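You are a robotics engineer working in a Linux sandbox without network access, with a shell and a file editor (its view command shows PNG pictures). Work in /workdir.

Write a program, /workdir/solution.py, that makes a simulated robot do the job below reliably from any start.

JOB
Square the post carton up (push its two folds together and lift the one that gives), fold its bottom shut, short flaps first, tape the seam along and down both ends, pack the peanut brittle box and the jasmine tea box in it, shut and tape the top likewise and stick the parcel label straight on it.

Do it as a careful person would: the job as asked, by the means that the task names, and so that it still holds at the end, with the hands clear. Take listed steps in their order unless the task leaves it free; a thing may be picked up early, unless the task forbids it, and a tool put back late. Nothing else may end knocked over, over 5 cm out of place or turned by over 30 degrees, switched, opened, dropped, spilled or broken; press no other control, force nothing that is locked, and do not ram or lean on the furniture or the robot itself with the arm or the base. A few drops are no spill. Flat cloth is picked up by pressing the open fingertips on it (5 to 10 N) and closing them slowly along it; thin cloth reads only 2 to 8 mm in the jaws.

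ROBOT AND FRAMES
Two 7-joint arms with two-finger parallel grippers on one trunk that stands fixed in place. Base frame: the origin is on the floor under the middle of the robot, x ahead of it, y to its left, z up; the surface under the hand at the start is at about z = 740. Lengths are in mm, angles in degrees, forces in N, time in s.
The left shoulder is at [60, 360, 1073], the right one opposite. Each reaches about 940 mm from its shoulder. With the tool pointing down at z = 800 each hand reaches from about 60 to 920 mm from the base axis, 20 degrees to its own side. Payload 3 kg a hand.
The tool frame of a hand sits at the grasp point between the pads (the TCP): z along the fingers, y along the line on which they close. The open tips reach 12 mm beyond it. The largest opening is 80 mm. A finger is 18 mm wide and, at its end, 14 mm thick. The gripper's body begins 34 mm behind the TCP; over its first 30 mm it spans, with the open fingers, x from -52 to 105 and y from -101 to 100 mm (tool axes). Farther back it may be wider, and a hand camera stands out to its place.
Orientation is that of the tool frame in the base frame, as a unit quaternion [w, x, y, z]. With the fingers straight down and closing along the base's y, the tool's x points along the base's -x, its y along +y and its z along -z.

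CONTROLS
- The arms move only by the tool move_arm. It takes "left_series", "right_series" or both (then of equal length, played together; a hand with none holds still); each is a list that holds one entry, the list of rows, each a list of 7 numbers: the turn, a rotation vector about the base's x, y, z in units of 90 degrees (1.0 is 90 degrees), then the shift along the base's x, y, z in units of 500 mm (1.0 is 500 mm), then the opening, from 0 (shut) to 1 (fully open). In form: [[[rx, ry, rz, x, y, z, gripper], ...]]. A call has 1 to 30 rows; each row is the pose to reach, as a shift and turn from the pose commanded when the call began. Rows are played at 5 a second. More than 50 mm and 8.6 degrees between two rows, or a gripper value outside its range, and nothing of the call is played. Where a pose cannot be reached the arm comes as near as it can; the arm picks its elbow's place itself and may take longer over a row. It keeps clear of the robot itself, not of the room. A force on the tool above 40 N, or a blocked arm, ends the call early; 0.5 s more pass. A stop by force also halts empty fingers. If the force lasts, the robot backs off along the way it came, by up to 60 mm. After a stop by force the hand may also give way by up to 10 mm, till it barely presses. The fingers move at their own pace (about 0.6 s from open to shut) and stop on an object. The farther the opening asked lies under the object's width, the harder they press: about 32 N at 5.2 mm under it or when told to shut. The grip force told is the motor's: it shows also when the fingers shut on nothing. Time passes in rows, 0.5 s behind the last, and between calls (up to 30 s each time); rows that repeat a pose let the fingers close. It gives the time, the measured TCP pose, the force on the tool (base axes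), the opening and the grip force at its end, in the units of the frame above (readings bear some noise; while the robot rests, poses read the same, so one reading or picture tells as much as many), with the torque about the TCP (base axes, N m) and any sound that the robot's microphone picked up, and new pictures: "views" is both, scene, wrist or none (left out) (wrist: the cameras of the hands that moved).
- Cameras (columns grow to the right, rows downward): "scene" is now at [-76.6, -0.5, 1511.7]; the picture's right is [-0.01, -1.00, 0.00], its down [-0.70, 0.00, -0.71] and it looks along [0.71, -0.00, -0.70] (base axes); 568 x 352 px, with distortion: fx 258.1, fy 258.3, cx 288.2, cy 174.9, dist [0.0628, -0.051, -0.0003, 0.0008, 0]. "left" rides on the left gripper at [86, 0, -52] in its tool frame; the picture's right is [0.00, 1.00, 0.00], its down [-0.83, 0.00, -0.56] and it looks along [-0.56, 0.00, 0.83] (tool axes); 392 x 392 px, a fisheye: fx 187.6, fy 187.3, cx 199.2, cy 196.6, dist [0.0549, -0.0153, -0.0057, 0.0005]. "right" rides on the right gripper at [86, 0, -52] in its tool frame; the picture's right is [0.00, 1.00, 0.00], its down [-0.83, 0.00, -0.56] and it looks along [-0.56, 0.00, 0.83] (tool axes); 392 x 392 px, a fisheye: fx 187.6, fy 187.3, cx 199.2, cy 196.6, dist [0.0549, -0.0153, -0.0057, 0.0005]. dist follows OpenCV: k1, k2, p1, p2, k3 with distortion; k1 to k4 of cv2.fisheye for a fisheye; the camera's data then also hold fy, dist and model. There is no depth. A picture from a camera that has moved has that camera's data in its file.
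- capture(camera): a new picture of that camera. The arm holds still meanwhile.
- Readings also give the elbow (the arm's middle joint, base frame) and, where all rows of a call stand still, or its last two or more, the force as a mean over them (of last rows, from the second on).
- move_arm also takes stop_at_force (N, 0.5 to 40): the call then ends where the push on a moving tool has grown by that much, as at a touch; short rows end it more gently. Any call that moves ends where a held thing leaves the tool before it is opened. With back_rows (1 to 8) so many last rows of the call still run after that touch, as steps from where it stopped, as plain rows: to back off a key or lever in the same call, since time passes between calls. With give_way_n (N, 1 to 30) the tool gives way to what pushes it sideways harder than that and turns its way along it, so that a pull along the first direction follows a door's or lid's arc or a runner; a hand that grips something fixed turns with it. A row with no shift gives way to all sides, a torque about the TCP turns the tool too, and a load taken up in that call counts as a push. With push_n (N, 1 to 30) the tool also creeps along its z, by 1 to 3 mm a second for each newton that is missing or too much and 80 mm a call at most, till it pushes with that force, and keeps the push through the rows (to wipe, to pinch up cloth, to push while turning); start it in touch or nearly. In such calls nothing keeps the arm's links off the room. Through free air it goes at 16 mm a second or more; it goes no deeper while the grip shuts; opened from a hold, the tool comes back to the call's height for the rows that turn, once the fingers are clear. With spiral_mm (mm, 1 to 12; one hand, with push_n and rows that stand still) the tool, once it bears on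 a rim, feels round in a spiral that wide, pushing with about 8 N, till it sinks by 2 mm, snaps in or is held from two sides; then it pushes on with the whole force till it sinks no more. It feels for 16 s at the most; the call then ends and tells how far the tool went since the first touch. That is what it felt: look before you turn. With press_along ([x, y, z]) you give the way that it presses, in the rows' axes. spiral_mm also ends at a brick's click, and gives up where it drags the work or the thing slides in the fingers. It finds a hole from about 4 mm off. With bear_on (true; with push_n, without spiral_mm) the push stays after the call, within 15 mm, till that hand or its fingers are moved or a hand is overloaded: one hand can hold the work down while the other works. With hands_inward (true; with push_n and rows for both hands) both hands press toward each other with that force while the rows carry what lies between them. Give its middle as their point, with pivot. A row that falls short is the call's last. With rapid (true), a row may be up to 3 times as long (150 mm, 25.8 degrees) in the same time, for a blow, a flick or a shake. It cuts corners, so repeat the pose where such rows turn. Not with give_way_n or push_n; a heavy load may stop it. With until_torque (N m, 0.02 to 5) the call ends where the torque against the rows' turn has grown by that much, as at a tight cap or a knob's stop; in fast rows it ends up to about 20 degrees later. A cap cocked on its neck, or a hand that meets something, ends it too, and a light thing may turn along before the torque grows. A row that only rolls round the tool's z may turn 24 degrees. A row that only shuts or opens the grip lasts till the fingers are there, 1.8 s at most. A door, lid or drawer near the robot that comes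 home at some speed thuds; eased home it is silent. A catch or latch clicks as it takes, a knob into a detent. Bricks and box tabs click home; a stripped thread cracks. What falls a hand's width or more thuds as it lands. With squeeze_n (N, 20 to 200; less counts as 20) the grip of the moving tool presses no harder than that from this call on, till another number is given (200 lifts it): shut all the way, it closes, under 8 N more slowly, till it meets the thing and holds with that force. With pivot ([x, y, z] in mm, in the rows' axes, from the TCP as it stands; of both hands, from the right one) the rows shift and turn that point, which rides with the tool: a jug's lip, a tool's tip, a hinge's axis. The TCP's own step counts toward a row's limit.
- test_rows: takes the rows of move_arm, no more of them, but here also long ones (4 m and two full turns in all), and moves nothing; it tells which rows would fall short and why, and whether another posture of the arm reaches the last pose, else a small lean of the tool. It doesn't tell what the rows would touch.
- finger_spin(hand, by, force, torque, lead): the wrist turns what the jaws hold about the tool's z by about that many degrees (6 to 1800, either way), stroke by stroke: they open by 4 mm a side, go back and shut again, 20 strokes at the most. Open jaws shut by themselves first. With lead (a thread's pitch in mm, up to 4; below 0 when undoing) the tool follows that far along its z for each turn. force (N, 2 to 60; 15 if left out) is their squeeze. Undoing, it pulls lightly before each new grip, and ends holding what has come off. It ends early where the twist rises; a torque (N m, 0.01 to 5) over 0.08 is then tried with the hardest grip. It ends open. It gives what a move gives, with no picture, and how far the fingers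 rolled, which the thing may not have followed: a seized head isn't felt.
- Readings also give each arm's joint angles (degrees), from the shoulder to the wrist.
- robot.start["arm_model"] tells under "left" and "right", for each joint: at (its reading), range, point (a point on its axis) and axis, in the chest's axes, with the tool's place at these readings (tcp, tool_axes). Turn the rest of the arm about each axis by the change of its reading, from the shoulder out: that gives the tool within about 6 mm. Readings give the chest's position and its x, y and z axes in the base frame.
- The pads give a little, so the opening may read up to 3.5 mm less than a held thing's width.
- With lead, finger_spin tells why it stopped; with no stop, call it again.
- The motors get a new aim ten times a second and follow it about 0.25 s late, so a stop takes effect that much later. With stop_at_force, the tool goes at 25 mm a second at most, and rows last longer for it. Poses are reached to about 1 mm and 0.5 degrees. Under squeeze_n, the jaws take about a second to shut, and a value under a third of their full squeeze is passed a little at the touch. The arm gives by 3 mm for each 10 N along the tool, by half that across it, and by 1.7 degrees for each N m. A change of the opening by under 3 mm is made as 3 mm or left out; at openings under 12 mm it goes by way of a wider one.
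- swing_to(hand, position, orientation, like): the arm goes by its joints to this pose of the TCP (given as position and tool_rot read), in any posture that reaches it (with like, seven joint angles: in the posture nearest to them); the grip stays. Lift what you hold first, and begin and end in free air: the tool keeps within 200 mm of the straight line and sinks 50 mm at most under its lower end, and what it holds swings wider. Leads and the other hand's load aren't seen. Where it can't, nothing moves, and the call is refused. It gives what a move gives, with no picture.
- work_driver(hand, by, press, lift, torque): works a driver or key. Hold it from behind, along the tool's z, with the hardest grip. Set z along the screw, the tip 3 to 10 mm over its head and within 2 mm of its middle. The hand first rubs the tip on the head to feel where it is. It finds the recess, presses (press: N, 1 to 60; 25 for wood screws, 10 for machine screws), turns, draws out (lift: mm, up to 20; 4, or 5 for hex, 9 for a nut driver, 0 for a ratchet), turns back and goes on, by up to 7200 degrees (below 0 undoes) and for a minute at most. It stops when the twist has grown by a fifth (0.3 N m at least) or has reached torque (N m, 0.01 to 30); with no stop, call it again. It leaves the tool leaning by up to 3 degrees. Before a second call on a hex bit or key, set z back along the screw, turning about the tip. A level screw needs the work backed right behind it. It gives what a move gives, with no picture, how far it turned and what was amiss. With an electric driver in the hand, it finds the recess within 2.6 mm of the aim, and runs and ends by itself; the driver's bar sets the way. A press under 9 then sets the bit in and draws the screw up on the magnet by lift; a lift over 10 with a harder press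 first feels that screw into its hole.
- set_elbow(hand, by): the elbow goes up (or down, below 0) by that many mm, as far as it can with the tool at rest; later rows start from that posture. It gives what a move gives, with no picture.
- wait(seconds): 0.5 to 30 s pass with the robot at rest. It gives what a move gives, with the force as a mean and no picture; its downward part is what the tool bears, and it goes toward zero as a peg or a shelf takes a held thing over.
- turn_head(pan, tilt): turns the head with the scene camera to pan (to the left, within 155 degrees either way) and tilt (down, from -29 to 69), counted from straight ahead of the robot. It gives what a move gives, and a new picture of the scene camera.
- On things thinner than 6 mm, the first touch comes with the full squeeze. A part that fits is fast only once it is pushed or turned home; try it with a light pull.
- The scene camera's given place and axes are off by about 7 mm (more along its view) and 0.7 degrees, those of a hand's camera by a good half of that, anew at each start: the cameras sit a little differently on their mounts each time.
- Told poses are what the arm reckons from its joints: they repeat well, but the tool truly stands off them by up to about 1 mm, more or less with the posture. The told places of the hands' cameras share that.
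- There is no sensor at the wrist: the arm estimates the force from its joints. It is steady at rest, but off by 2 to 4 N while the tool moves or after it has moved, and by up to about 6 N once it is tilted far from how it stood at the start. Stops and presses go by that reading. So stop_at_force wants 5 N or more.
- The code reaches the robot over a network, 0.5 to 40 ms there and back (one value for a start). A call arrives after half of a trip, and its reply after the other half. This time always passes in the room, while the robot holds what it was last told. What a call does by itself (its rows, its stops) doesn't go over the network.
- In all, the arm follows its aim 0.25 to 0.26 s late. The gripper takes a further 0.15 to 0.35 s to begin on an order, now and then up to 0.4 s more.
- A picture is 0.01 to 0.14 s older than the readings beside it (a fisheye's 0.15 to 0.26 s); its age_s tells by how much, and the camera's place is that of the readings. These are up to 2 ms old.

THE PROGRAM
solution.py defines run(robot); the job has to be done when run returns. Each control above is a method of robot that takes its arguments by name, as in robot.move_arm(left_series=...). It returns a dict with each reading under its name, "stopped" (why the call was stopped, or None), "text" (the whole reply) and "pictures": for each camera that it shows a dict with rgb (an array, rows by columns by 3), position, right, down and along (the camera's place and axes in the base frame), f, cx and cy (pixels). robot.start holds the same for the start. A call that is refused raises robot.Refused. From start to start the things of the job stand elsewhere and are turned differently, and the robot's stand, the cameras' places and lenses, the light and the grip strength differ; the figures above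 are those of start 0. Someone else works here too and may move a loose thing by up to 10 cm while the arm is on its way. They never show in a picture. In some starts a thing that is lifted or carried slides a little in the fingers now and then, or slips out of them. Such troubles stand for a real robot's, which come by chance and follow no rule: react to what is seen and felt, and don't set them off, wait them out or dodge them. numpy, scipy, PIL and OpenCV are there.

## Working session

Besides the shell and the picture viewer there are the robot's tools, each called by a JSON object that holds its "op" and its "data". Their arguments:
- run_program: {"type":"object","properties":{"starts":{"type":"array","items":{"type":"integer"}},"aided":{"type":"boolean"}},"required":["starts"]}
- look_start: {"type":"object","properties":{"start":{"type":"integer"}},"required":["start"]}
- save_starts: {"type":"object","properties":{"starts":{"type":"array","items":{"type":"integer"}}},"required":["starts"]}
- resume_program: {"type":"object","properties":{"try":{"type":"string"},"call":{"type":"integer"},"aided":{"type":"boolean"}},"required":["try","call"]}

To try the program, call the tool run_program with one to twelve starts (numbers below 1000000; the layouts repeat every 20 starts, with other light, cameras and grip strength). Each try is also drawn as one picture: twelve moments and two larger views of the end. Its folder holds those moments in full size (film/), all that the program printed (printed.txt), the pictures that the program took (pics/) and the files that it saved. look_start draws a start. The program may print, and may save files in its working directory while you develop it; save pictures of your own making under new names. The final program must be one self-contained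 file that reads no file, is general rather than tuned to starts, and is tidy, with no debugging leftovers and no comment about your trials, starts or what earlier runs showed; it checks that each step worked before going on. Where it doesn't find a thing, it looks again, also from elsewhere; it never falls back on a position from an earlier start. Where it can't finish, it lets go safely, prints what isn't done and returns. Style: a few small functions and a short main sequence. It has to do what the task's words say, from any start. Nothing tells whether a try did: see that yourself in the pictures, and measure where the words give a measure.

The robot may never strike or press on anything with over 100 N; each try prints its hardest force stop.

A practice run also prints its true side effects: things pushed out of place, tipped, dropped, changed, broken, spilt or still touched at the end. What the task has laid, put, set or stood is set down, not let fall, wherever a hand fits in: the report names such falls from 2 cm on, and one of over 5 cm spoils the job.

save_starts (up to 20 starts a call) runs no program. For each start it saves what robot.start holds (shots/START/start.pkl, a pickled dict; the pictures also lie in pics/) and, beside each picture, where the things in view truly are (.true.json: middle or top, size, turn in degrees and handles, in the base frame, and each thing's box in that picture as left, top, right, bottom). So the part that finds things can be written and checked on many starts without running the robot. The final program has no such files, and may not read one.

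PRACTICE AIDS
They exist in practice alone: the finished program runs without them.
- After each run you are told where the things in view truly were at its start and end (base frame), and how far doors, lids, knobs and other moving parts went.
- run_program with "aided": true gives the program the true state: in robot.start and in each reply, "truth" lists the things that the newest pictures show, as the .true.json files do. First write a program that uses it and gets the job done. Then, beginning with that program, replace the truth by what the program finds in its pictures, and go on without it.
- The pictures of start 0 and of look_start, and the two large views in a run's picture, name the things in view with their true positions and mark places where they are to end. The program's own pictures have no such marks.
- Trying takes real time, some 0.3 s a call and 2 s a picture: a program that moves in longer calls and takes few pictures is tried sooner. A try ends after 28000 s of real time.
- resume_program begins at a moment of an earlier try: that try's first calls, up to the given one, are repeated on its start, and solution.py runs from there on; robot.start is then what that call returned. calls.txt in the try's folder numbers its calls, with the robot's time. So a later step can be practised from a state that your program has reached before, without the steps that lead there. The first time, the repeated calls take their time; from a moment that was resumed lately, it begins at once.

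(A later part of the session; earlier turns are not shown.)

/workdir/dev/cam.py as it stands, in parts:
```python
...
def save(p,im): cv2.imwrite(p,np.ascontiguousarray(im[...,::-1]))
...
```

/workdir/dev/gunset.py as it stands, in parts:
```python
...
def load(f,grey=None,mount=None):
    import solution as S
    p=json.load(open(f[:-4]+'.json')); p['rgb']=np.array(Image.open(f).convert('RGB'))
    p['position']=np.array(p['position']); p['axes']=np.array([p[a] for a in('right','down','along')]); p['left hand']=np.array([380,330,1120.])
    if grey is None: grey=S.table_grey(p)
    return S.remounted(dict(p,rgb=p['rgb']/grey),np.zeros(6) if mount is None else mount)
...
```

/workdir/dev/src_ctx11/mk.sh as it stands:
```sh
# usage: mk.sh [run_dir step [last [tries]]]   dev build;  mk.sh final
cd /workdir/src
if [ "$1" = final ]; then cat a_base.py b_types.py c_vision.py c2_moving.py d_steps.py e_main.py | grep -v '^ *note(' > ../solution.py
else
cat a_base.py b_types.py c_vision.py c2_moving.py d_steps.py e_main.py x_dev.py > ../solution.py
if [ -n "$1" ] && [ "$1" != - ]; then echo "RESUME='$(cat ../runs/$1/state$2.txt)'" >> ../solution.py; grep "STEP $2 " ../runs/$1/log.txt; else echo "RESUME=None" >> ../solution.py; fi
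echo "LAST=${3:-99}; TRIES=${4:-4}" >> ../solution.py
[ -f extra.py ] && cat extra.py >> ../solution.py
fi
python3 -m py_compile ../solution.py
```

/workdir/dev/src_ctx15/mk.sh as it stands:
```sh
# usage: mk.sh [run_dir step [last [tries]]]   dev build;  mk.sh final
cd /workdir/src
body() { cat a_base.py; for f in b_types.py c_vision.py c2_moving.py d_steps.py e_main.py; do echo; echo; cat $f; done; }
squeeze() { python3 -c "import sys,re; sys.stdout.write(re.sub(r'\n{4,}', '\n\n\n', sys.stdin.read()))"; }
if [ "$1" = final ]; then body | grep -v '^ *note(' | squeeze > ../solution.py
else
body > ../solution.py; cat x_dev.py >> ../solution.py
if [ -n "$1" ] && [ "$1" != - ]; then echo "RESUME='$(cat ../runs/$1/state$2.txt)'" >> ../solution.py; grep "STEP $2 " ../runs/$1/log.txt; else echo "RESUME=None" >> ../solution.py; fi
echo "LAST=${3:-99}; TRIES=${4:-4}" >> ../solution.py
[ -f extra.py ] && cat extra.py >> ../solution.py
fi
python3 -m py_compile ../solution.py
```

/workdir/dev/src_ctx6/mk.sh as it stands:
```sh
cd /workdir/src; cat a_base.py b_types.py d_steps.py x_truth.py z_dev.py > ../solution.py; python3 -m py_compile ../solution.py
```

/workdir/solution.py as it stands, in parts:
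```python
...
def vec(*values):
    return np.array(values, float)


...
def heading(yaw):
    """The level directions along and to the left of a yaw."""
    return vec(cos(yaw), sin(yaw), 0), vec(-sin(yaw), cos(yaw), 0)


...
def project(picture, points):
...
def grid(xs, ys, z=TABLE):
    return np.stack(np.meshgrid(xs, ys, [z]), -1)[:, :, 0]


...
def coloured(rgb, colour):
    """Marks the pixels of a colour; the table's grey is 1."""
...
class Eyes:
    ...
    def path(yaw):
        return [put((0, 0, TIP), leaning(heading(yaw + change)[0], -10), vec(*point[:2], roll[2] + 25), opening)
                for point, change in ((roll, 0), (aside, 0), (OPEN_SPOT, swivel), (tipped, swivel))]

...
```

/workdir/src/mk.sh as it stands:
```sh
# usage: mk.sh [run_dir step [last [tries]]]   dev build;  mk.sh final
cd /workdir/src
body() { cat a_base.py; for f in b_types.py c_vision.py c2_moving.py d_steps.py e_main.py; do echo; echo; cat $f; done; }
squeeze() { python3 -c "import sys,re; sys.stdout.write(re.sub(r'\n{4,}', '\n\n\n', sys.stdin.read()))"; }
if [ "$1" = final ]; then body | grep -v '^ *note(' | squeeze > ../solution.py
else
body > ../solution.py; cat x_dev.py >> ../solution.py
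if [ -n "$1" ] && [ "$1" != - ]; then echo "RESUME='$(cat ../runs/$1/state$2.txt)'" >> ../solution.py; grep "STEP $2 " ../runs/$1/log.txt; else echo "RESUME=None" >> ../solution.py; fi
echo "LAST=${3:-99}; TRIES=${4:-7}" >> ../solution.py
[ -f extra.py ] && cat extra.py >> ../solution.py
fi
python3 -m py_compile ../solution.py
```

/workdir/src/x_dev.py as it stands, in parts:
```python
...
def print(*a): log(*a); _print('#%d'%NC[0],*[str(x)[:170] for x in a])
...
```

View /workdir/runs/147_start266/film.png

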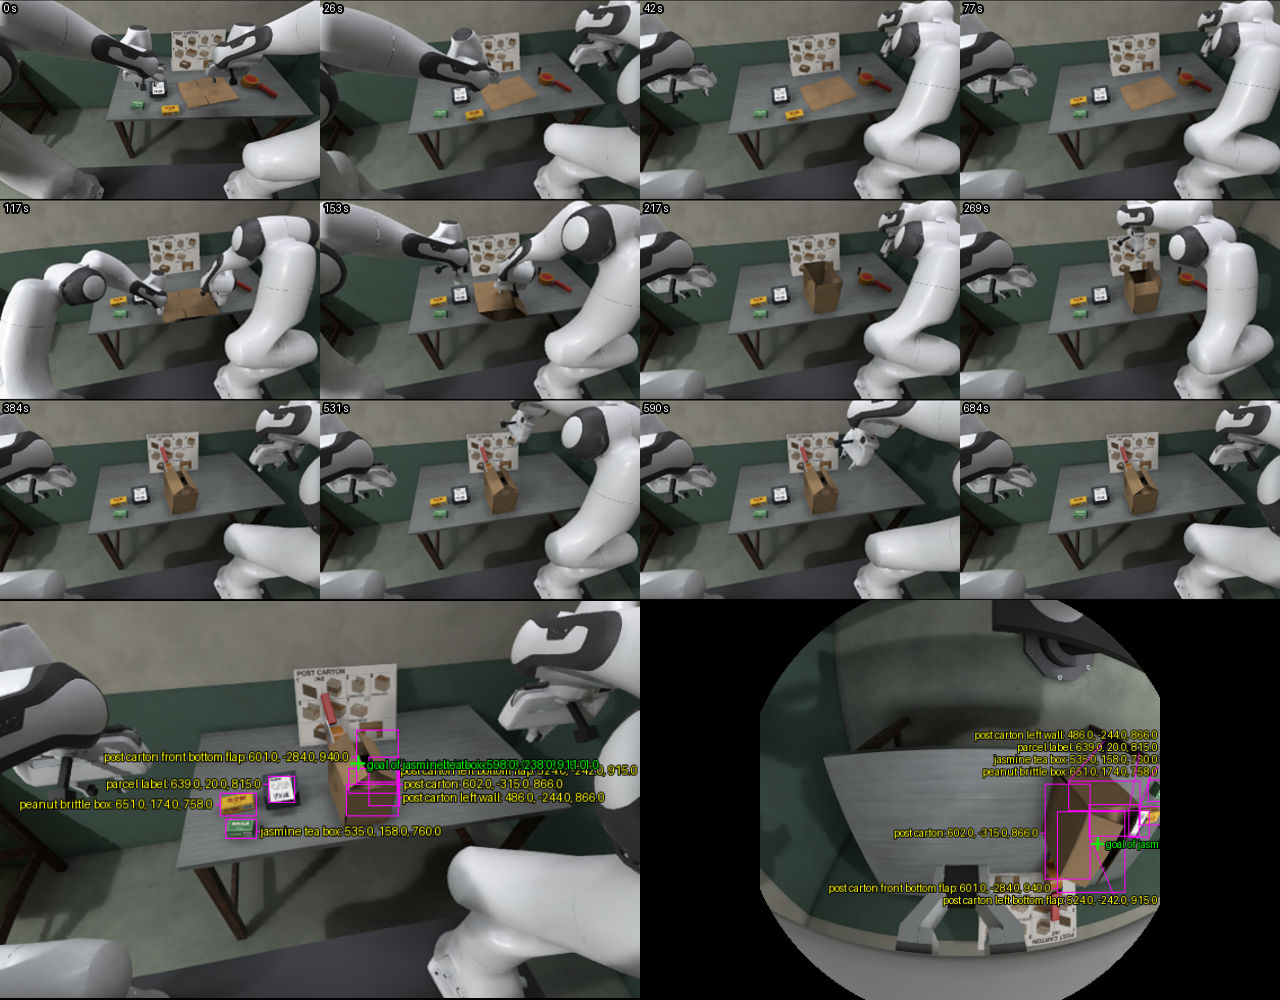

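```bash
cd /workdir; sed -n '150,166p' runs/147_start266/joints.txt | cut -c1-260; ls runs/147_start266/pics | sed -n '1,200p' | tr '\n' ' '; ls runs/147_start266/film; sed -n 188,198p runs/147_start266/calls.txt | cut -c1-200; cat dev/mont.py
```

```text
180 move_arm L [92, 50, -45, 91, -27, 30, 92] [528, -243, 932] F[0, 0, 22] w39.7 R [-5, -1, 4, 112, 21, 72, 77] [603, -307, 1132] F[0, 1, -2] w80.0  
181 move_arm L [92, 50, -45, 91, -27, 30, 92] [528, -242, 932] F[0, 0, 21] w39.7 R [-5, -2, 4, 112, 21, 72, 78] [601, -306, 1131] F[0, 0, -1] w80.0  
183 move_arm L [92, 50, -45, 91, -27, 30, 92] [528, -242, 932] F[0, 0, 22] w39.7 R [-5, -2, 4, 113, 21, 72, 78] [601, -306, 1131] F[0, 0, -1] w49.9  
184 swing_to L [92, 50, -45, 91, -27, 30, 92] [528, -242, 932] F[0, 0, 20] w39.7 R [-28, 32, 0, 81, 0, 66, -57] [681, -703, 1009] F[0, 2, 0] w49.9  
185 move_arm L [92, 50, -45, 91, -27, 30, 92] [528, -242, 932] F[0, 0, 20] w39.7 R [-28, 32, 0, 81, 0, 66, -57] [681, -703, 1008] F[0, 0, 0] w49.9  
187 move_arm L [92, 50, -45, 91, -27, 30, 92] [528, -242, 932] F[1, 0, 21] w39.7 R [-28, 46, 0, 86, 0, 46, -57] [680, -704, 818] F[0, 0, 0] w49.9  
188 move_arm L [92, 50, -45, 91, -27, 30, 92] [528, -242, 932] F[0, 0, 21] w39.7 R [-28, 52, 0, 84, 0, 42, -57] [680, -704, 768] F[0, 1, 0] w49.9  
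189 move_arm L [92, 50, -45, 91, -27, 30, 92] [528, -242, 932] F[0, 0, 20] w39.7 R [-28, 52, 0, 84, 0, 42, -57] [680, -704, 769] F[-1, 1, 2] w22.0  
191 move_arm L [92, 50, -45, 91, -27, 30, 92] [528, -243, 932] F[2, 0, 22] w39.7 R [-31, 40, 7, 97, 64, 105, 30] [631, -406, 961] F[-1, 1, -6] w22.0  
193 move_arm L [92, 50, -45, 91, -27, 30, 92] [528, -243, 932] F[2, 0, 23] w39.7 R [-19, 34, 16, 85, 77, 94, 52] [738, -228, 1143] F[-2, 3, -7] w22.0  
194 move_arm L [92, 50, -45, 91, -27, 30, 92] [528, -243, 932] F[2, 0, 22] w39.7 R [-19, 38, 16, 86, 76, 93, 47] [737, -228, 1087] F[-1, 2, -1] w0.0 stopped in row 7 (right hand): the held thing left the tool; 
195 wait L [92, 50, -45, 91, -27, 30, 92] [528, -243, 932] F[2, 0, 22] w39.7 R [-19, 38, 16, 86, 76, 93, 47] [737, -228, 1087] F[-1, 2, -1] w0.0  
196 move_arm L [92, 50, -45, 91, -27, 30, 92] [528, -243, 932] F[2, 0, 23] w39.7 R [-21, 39, 15, 83, 74, 96, 48] [740, -268, 1087] F[-2, 2, -2] w0.0  
197 move_arm L [92, 50, -45, 91, -27, 30, 92] [528, -243, 932] F[2, 0, 23] w39.7 R [-21, 39, 15, 83, 74, 96, 48] [740, -268, 1090] F[-2, 2, -3] w0.0  
198 swing_to L [92, 50, -45, 91, -27, 30, 92] [528, -243, 932] F[2, 0, 22] w39.7 R [-29, -32, -2, 142, -1, 69, -30] [379, -560, 1120] F[0, 0, 0] w0.0  
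199 move_arm L [97, 46, -46, 95, -28, 32, 93] [497, -243, 948] F[1, -2, 4] w39.7 R [-29, -32, -2, 142, -1, 69, -30] [379, -560, 1120] F[0, 0, 0] w0.0  
200 move_arm L [98, 35, -47, 92, -29, 43, 84] [497, -244, 1080] F[0, 0, 1] w39.7 R [-29, -32, -2, 142, -1, 69, -30] [380, -560, 1120] F[0, 0, 0] w0.0  
000_left.json 000_left.png 000_right.json 000_right.png 000_scene.json 000_scene.png 001_scene.json 001_scene.png 007_scene.json 007_scene.png 008_left.json 008_left.png 009_right.json 009_right.png 012_right.json 012_right.png 016_right.json 016_right.png 019_right.json 019_right.png 025_left.json 025_left.png 029_left.json 029_left.png 032_left.json 032_left.png 036_scene.json 036_scene.png 037_scene.json 037_scene.png 042_right.json 042_right.png 045_left.json 045_left.png 053_left.json 053_left.png 065_left.json 065_left.png 067_left.json 067_left.png 075_right.json 075_right.png 088_right.json 088_right.png 122_right.json 122_right.png 124_right.json 124_right.png 142_right.json 142_right.png 147_right.json 147_right.png 152_right.json 152_right.png 160_right.json 160_right.png 168_right.json 168_right.png 176_right.json 176_right.png 184_right.json 184_right.png 186_right.json 186_right.png 201_right.json 201_right.png 209_right.json 209_right.png 218_right.json 218_right.png 222_right.json 222_right.png 226_right.json 226_right.png 229_right.json 229_right.png 243_right.json 243_right.png 248_right.json 248_right.png 251_right.json 251_right.png 255_right.json 255_right.png 258_right.json 258_right.png 261_right.json 261_right.png 263_right.json 263_right.png 265_right.json 265_right.png 267_right.json 267_right.png 274_right.json 274_right.png 279_right.json 279_right.png 282_right.json 282_right.png 285_right.json 285_right.png 289_right.json 289_right.png 292_right.json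 292_right.png 294_right.json 294_right.png 296_right.json 296_right.png 298_right.json 298_right.png 305_right.json 305_right.png 310_right.json 310_right.png 313_right.json 313_right.png 316_right.json 316_right.png 319_right.json 319_right.png 322_right.json 322_right.png 324_right.json 324_right.png 327_right.json 327_right.png 329_right.json 329_right.png 335_right.json 335_right.png 340_right.json 340_right.png 343_right.json 343_right.png 347_right.json 347_right.png 350_right.json 350_right.png 353_right.json 353_right.png 355_right.json 355_right.png 357_right.json 357_right.png 359_right.json 359_right.png 373_right.json 373_right.png 379_right.json 379_right.png 382_right.json 382_right.png 385_right.json 385_right.png 388_right.json 388_right.png 391_right.json 391_right.png 393_right.json 393_right.png 395_right.json 395_right.png 397_right.json 397_right.png 404_right.json 404_right.png 409_right.json 409_right.png 412_right.json 412_right.png 415_right.json 415_right.png 418_right.json 418_right.png 421_right.json 421_right.png 423_right.json 423_right.png 425_right.json 425_right.png 428_right.json 428_right.png 00_0s.png
01_26s.png
02_42s.png
03_77s.png
04_117s.png
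05_153s.png
06_217s.png
07_269s.png
08_384s.png
09_531s.png
10_590s.png
11_684s.png
188 356.5 s move_arm
189 358.4 s move_arm
190 358.4 s capture
191 363.6 s move_arm
192 363.6 s capture
193 366.8 s move_arm
194 369.4 s move_arm
195 370.9 s wait
196 372.3 s move_arm
197 373.0 s move_arm
198 375.9 s swing_to
import sys
from PIL import Image
# mont.py out cols scale rot files...
out,cols,sc,rot=sys.argv[1],int(sys.argv[2]),float(sys.argv[3]),int(sys.argv[4]); fs=sys.argv[5:]
ims=[Image.open(f).convert('RGB') for f in fs]
ims=[(i.rotate(rot) if i.width==i.height else i) for i in ims]
ims=[i.resize((int(i.width*sc),int(i.height*sc)),Image.LANCZOS) for i in ims]
w=max(i.width for i in ims);h=max(i.height for i in ims)
M=Image.new('RGB',(w*cols,h*((len(ims)+cols-1)//cols)))
for k,i in enumerate(ims): M.paste(i,((k%cols)*w,(k//cols)*h))
M.save(out)
```

```bash
cd /workdir/runs/147_start266/pics; python3 /workdir/dev/mont.py /tmp/m.png 4 1.0 180 248_right.png 251_right.png 255_right.png 258_right.png 261_right.png 263_right.png 265_right.png 267_right.png; cd ..; python3 - <<'E'
from PIL import Image
i=Image.open('film/11_684s.png'); print(i.size)
w,h=i.size
i.crop((int(w*.4),int(h*.1),int(w*.7),int(h*.65))).resize((768,int(768*h*.55/(w*.3))),Image.LANCZOS).save('/tmp/c.png')
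E
```

```text
(640, 400)
```

View /tmp/m.png

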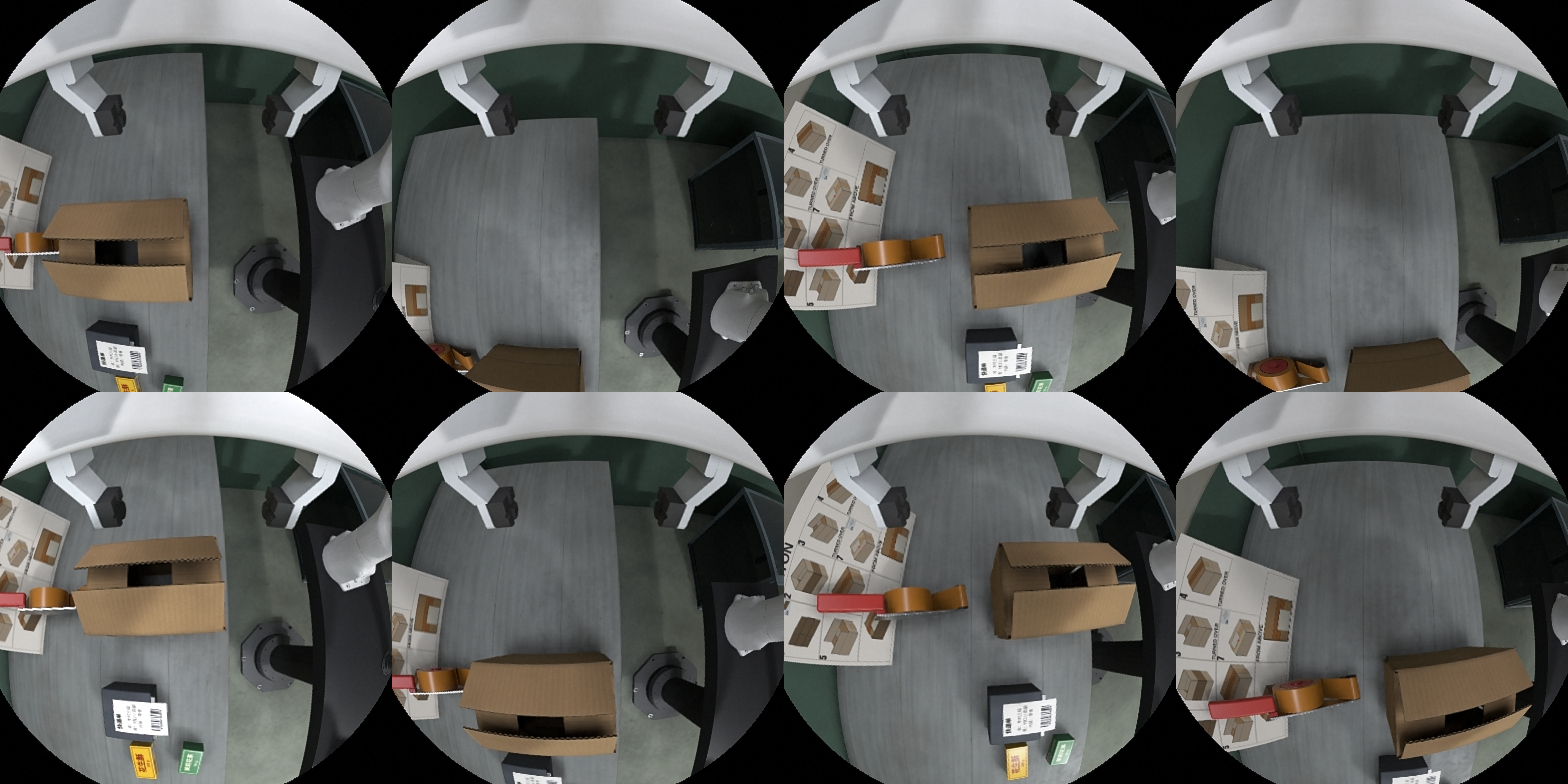

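View /tmp/c.png

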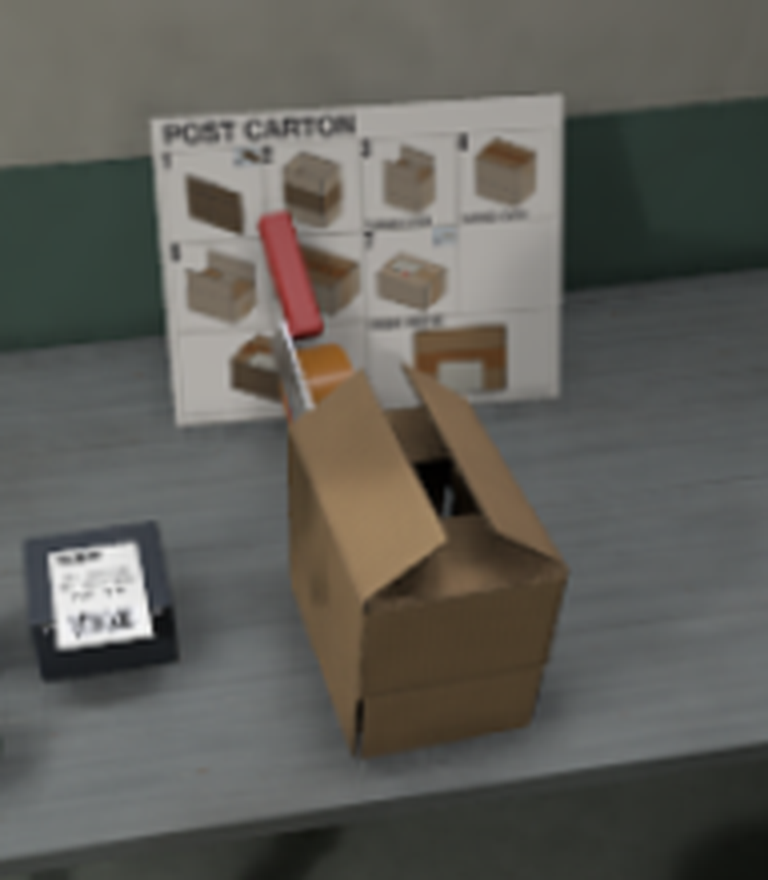

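```bash
cd /workdir/dev; cat fg.py; echo ------; cat fg2.py; echo ------; cat drops.sh res.sh lg2.sh; ls ../runs | grep -E '^(13[3-9]|14[0-6])_' | tr '\n' ' '; cat ../runs/147_start266/pics/265_right.json
```

```text
import sys,pickle,time,numpy as np,cv2
sys.path.insert(0,'/workdir')
import solution as S
from PIL import Image
rows=[]; fg=getattr(S,'_fg',S.fallen_gun)
for d in sys.argv[1:]:
    P,t=pickle.load(open(d,'rb'))
    print({k:t[k] for k in('centre','yaw','tilt','handles')})
    for i in range(1):
        t0=time.time(); p,R,s=fg(P); print(p+R[:,2]*29,R[:,0].round(2).tolist(),R[:,2].round(2).tolist(),round(s,2),round(time.time()-t0,1))
    ims=[]
    for pic in P:
        o=np.uint8(np.clip(pic['rgb']*110,0,255)).copy()
        ring=np.array([S.heading(a)[0] for a in range(0,360,30)])
        for pts,c in ((S.grid(range(-145,-30,16),[-17],29)[0],(0,255,255)),(S.HUB+ring*44+S.Z*25,(0,255,0))):
            u,v=S.project(pic,p+pts@R.T)
            for a,b in zip(u,v): cv2.circle(o,(int(a),int(b)),1,c,-1)
        u,v=S.project(pic,np.array(t['centre'])); u,v=int(np.clip(u,100,292)),int(np.clip(v,100,292))
        ims.append(cv2.resize(o[v-100:v+100,u-100:u+100],(300,300)))
    rows.append(np.hstack(ims))
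Image.fromarray(np.vstack(rows)).save('/tmp/m.png')
------
import sys,pickle,glob,numpy as np
sys.path.insert(0,'/workdir')
import solution as S
fg=getattr(S,'_fg',S.fallen_gun); last=None
for d in sorted(glob.glob('runs/1[345]*/views*.pkl')):
    P,t=pickle.load(open(d,'rb')); key=(t['centre'],t['yaw'])
    if len(P)==4:
        if last and last[0]==key: P=last[1]+P
        else: last=key,P; continue
    elif last and last[0]==key or (len(P)==5 and d.startswith('runs/139') and int(d[-7:-4])>450): continue
    last=key,P[:0]
    if not P or len(P)==4 and 0: continue
    out=[]
    for i in range(3):
        p,R,s=fg(P); out+=['%3.0f %3.0f %3.0f %4.2f'%(np.linalg.norm(p+R[:,2]*29-t['centre']),np.linalg.norm(p+R@[-89,-17,29]-t['handles'][0]),np.degrees(np.arccos(R[2,2]))-t['tilt'],s)]
    print(d[5:-4],len(P),t['tilt'],*out,sep=' | ')
------
# drops.sh RUN STEP SEED N: dev test of the recovery
cat > /workdir/src/extra.py <<EOG
_job=job
def job(arms,eyes):
    J=_job(arms,eyes)
    def exp():
        rng=np.random.default_rng($3)
        move_gun(arms,eyes,True); shut(arms,eyes,eyes.places['top' if $2>5 else 'bottom'])
        for i in range($4):
            if i: eyes.standing(eyes.box.folded(left=45,right=45)); hold_seam(arms,eyes.box)
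            box=eyes.standing(eyes.box.folded(left=90,right=90,near=90,far=90)); gun=take_gun(arms,eyes)
            path=tilting(box,gun,1)+[shifted(gun_pose(box,0,60,50,-100),-box.across*140),shifted(gun_pose(box,0,100,50,-100),-box.across*70),gun_pose(box,0,138,50,-100),gun_pose(box,0,138,-30,-100)]
            k=rng.choice([9,10,11,11,12,12,13,13,14]); arms.move(right=path[:k],step=30,swivel=6)
            arms.grip('right',50); n=NC[0]; back_off(arms)
            ok=_persist(arms,lambda:move_gun(arms,eyes,True),2); log('RESULT',i,k,ok,NC[0]-n)
            if not ok: return
    return J[:$2]+[('exp',exp)]
_fg=fallen_gun
def fallen_gun(P):
    pickle.dump((P,TRUTH.get('red tape gun')),open('views%d.pkl'%NC[0],'wb')); log('truth',TRUTH.get('red tape gun')); return _fg(P)
EOG
cd /workdir/src; sh mk.sh $1 $2 99 1; rm extra.py
# res.sh RUN STEP [LAST] [python statements]: resume mid-step after a lost gun
cat > /workdir/src/extra.py <<EOG
_job=job
def job(arms,eyes):
    J=_job(arms,eyes); name,step=J[$2]; first=[1]
    def exp():
        if first:
            first.pop(); arms.pose={h:(*arms.measured(h),80) for h in HANDS}; back_off(arms)
            $4
        step()
    J[$2]=name,exp
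    return J
_fg=fallen_gun
def fallen_gun(P):
    pickle.dump((P,TRUTH.get('red tape gun')),open('views%d.pkl'%NC[0],'wb')); log('truth',TRUTH.get('red tape gun')); return _fg(P)
EOG
cd /workdir/src; sh mk.sh $1 $2 ${3:-99} 3; rm extra.py
cd /workdir; grep -h "truth\|drag\|nose\|RESULT\|Backing\|Error\|DONE" runs/$1_*/log.txt | sed "s/'name': 'red tape gun', //; s/'size': \[[^]]*\], //; s/, 'foot_top.*//; s/np.float64//g; s/\(\.[0-9]\)[0-9]*/\1/g; s/[{}']//g; s/\.0\b//g" | cut -c1-130 | uniq -f1
133_start234 133_start235 133_start236 133_start237 133_start238 133_start239 133_start240 133_start241 133_start242 133_start243 133_start247 133_start249 134_start239 135_start249 136_start239 137_start239 138_start239 139_start249 140_start249 141_start249 142_start239 143_start239 144_start239 145_start239 146_start239 {"position": [750.2, -162.4, 1197.1], "right": [1.0, 0.0012, -0.0029], "down": [0.0018, -0.969, 0.247], "along": [-0.0026, -0.247, -0.969], "f": 187.6, "cx": 199.2, "cy": 196.6, "fy": 187.3, "dist": [0.0549, -0.0153, -0.0057, 0.0005], "model": "fisheye", "age_s": 0.243}
```

```bash
cd /workdir; sh dev/res.sh 147_start266 5 5 "eyes.box=eyes.box.folded(left=45,right=45); eyes.box=Carton(vec(597,-237,0),3.7,BOTTOM_UP,90,(45,45,90,90)); eyes.from_above(1120,800,-200,0); log('T',TRUTH.get('red tape gun'),NC[0]); eyes.view('right',overlook('right',vec(880,-200,0))); log('T',TRUTH.get('red tape gun')); eyes.overview(); log('T',TRUTH.get('red tape gun'), TRUTH.get('leaflet')); log('leaf',eyes.leaflet)"; sed -i 's/TRIES=3/TRIES=1/' solution.py; tail -16 solution.py | cut -c1-200
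```

```text
#115 STEP 5 shut and tape the bottom
    print('DONE',arms.state['time_s'])
RESUME='gASVXQcAAAAAAAAoSwV9lCiMBGdyZXmUfZQojAVzY2VuZZSMFm51bXB5Ll9jb3JlLm11bHRpYXJyYXmUjAxfcmVjb25zdHJ1Y3SUk5SMBW51bXB5lIwHbmRhcnJheZSTlEsAhZRDAWKUh5RSlChLAUsDhZRoB4wFZHR5cGWUk5SMAmY0lImIh5RSlChLA4wB
LAST=5; TRIES=1
_job=job
def job(arms,eyes):
    J=_job(arms,eyes); name,step=J[5]; first=[1]
    def exp():
        if first:
            first.pop(); arms.pose={h:(*arms.measured(h),80) for h in HANDS}; back_off(arms)
            eyes.box=eyes.box.folded(left=45,right=45); eyes.box=Carton(vec(597,-237,0),3.7,BOTTOM_UP,90,(45,45,90,90)); eyes.from_above(1120,800,-200,0); log('T',TRUTH.get('red tape gun'),NC[0]); eye
        step()
    J[5]=name,exp
    return J
_fg=fallen_gun
def fallen_gun(P):
    pickle.dump((P,TRUTH.get('red tape gun')),open('views%d.pkl'%NC[0],'wb')); log('truth',TRUTH.get('red tape gun')); return _fg(P)
```

{"op": "resume_program", "data": {"try": "147_start266", "call": 194, "aided": true}}

```text
start 266: the program ran to its end; ended at 439 s after 45 calls; force stops 0; side effects: none; picture: runs/148_start266/film.png
truly, at the start (base frame, mm): post carton middle [653.0, -251.0, 742.0], turned -78.0 degrees; peanut brittle box middle [489.0, -53.0, 758.0], turned -86.0 degrees; post carton inside top [609.0, -260.0, 818.0], turned -78.0 degrees; jasmine tea box middle [535.0, 158.0, 760.0], turned -99.0 degrees; parcel label middle [639.0, 20.0, 815.0], turned -89.0 degrees; post carton front bottom flap middle [566.0, -269.0, 742.0], turned to 0.0 degrees (shut 90.0, open 0.0); post carton left bottom flap middle [563.0, -234.0, 748.0], turned to 0.0 degrees (shut 90.0, open 0.0); post carton back bottom flap middle [597.0, -416.0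, 751.0], turned to 0.0 degrees (shut 90.0, open 0.0); label feeder middle [665.0, 21.0, 777.0], turned -89.0 degrees; post carton left wall middle [646.0, -217.0, 748.0], turned to 2.0 degrees (shut 90.0, open 0.0); post carton back wall middle [684.0, -398.0, 751.0], turned to 178.0 degrees (shut 90.0, open 0.0); post carton left top flap middle [729.0, -199.0, 748.0], turned to 0.0 degrees (shut 90.0, open 0.0); post carton front top flap middle [740.0, -233.0, 742.0], turned to 0.0 degrees (shut 90.0, open 0.0); post carton back top flap middle [771.0, -380.0, 751.0], turned to 0.0 degrees (shut 90.0, open 0.0); red tape gun middle [701.0, -674.0, 769.0], turned 29.0 degrees
truly, at the end (base frame, mm): post carton middle [603.0, -316.0, 866.0], turned 4.0 degrees; peanut brittle box middle [651.0, 174.0, 758.0], turned -85.0 degrees; post carton inside top [598.0, -239.0, 911.0], turned 4.0 degrees; jasmine tea box middle [535.0, 158.0, 760.0], turned -99.0 degrees; parcel label middle [639.0, 20.0, 815.0], turned -89.0 degrees; post carton front bottom flap middle [601.0, -285.0, 940.0], turned to 52.5 degrees (shut 90.0, open 0.0); post carton left bottom flap middle [525.0, -243.0, 915.0], turned to 87.2 degrees (shut 90.0, open 0.0); post carton left wall middle [486.0, -246.0, 866.0], turned to 89.8 degrees (shut 90.0, open 0.0)
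truly, parts that move: post carton front bottom flap turns from 90 (shut) to 0 (open) degrees: 0 at the start, -1.5 to 90.3 on the way, 52.5 at the end; post carton left bottom flap turns from 90 (shut) to 0 (open) degrees: 0 at the start, 0 to 121.1 on the way, 87.2 at the end; post carton back bottom flap turns from 90 (shut) to 0 (open) degrees: 0 at the start, -2.1 to 90.3 on the way, 52.5 at the end; post carton left wall turns from 90 (shut) to 0 (open) degrees: 2 at the start, 2 to 133.2 on the way, 89.8 at the end; post carton back wall turns from 90 (shut) to 0 (open) degrees: 178 at the start, 46.8 to 178 on the way, 90.2 at the end; post carton left top flap turns from 90 (shut) to 0 (open) degrees: 0 at the start, 0 to 0 on the way, 0 at the end; post carton front top flap turns from 90 (shut) to 0 (open) degrees: 0 at the start, -0.1 to 3.3 on the way, 1.2 at the end; post carton back top flap turns from 90 (shut) to 0 (open) degrees: 0 at the start, -1.5 to 2.3 on the way, 0.4 at the end
#158 Backing off: the gun is not to be seen
#160 NOT DONE shut and tape the bottom
```

```bash
cd /workdir; cut -c1-420 runs/148_start266/log.txt; ls runs/148_start266
```

```text
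#115 STEP 5 shut and tape the bottom
#125 T {'name': 'red tape gun', 'centre': [934.0, -194.0, 824.0], 'size': [307.0, 125.0, 58.0], 'yaw': -171.0, 'tilt': 90, 'foot_top_z': [681.0, 967.0], 'handles': [[997.0, -184.0, 895.0]], 'call': 125} 125
#128 T {'name': 'red tape gun', 'centre': [934.0, -194.0, 824.0], 'size': [307.0, 125.0, 58.0], 'yaw': -171.0, 'tilt': 90, 'foot_top_z': [681.0, 967.0], 'handles': [[997.0, -184.0, 895.0]], 'call': 128}
#131 T {'name': 'red tape gun', 'centre': [934.0, -194.0, 824.0], 'size': [307.0, 125.0, 58.0], 'yaw': -171.0, 'tilt': 90, 'foot_top_z': [681.0, 967.0], 'handles': [[997.0, -184.0, 895.0]], 'call': 129} {'name': 'leaflet', 'centre': [1041.0, -294.0, 873.0], 'size': [420.0, 193.0, 265.0], 'yaw': -93.0, 'tilt': 0, 'foot_top_z': [740.0, 1005.0], 'call': 129}
#131 leaf [ -0.1 898.7]
#135   see red fish [ 492.4 -876.2 -180. ] 0.00 
#149 truth {'name': 'red tape gun', 'centre': [934.0, -194.0, 824.0], 'size': [307.0, 125.0, 58.0], 'yaw': -171.0, 'tilt': 90, 'foot_top_z': [681.0, 967.0], 'handles': [[997.0, -184.0, 895.0]], 'call': 146}
#158 truth {'name': 'red tape gun', 'centre': [934.0, -194.0, 824.0], 'size': [307.0, 125.0, 58.0], 'yaw': -171.0, 'tilt': 90, 'foot_top_z': [681.0, 967.0], 'handles': [[997.0, -184.0, 895.0]], 'call': 158}
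#158 fallen [ 898.6 -166.4  825.9] [-86.  -10.8 -49.8] [ 12.6 -99.2  -0.3] 2.821214403176299
#158 Backing off: the gun is not to be seen
#160 NOT DONE shut and tape the bottom
calls.txt
film
film.png
joints.txt
log.txt
pics
printed.txt
solution.py
state5.txt
views149.pkl
views158.pkl
```

```bash
cd /workdir; cat > /tmp/tc.py <<'E'
import sys,pickle,numpy as np,cv2
sys.path.insert(0,'/workdir')
import solution as S
from solution import *
from PIL import Image
P,t=pickle.load(open('runs/148_start266/views158.pkl','rb'))
R=Rotation.from_euler('xyz',[-90,37.6,-171],degrees=True).as_matrix(); p=vec(*t['centre'])-R[:,2]*29
import builtins
builtins.print(R.round(2),p+R@[-89,-17,29],t['handles'])
ims=[]
for pic in P:
    o=np.uint8(np.clip(pic['rgb']*110,0,255)).copy()
    o[coloured(pic['rgb'],'red')]=(255,0,255)
    ring=np.array([S.heading(a)[0] for a in range(0,360,30)])
    for pts,c in ((S.grid(range(-145,-30,16),[-17],29)[0],(0,255,255)),(S.HUB+ring*44+S.Z*25,(0,255,0))):
        u,v=S.project(pic,p+pts@R.T)
        for a,b in zip(u,v): cv2.circle(o,(int(a),int(b)),1,c,-1)
    ims.append(o[:,192:])
Image.fromarray(np.hstack(ims)).save('/tmp/m.png')
E
python3 /tmp/tc.py
```

```text
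[[-0.8  0.6  0.2]
 [-0.1  0.1 -1. ]
 [-0.6 -0.8  0. ]] [ 993.4 -184.6  891.8] [[997.0, -184.0, 895.0]]
```

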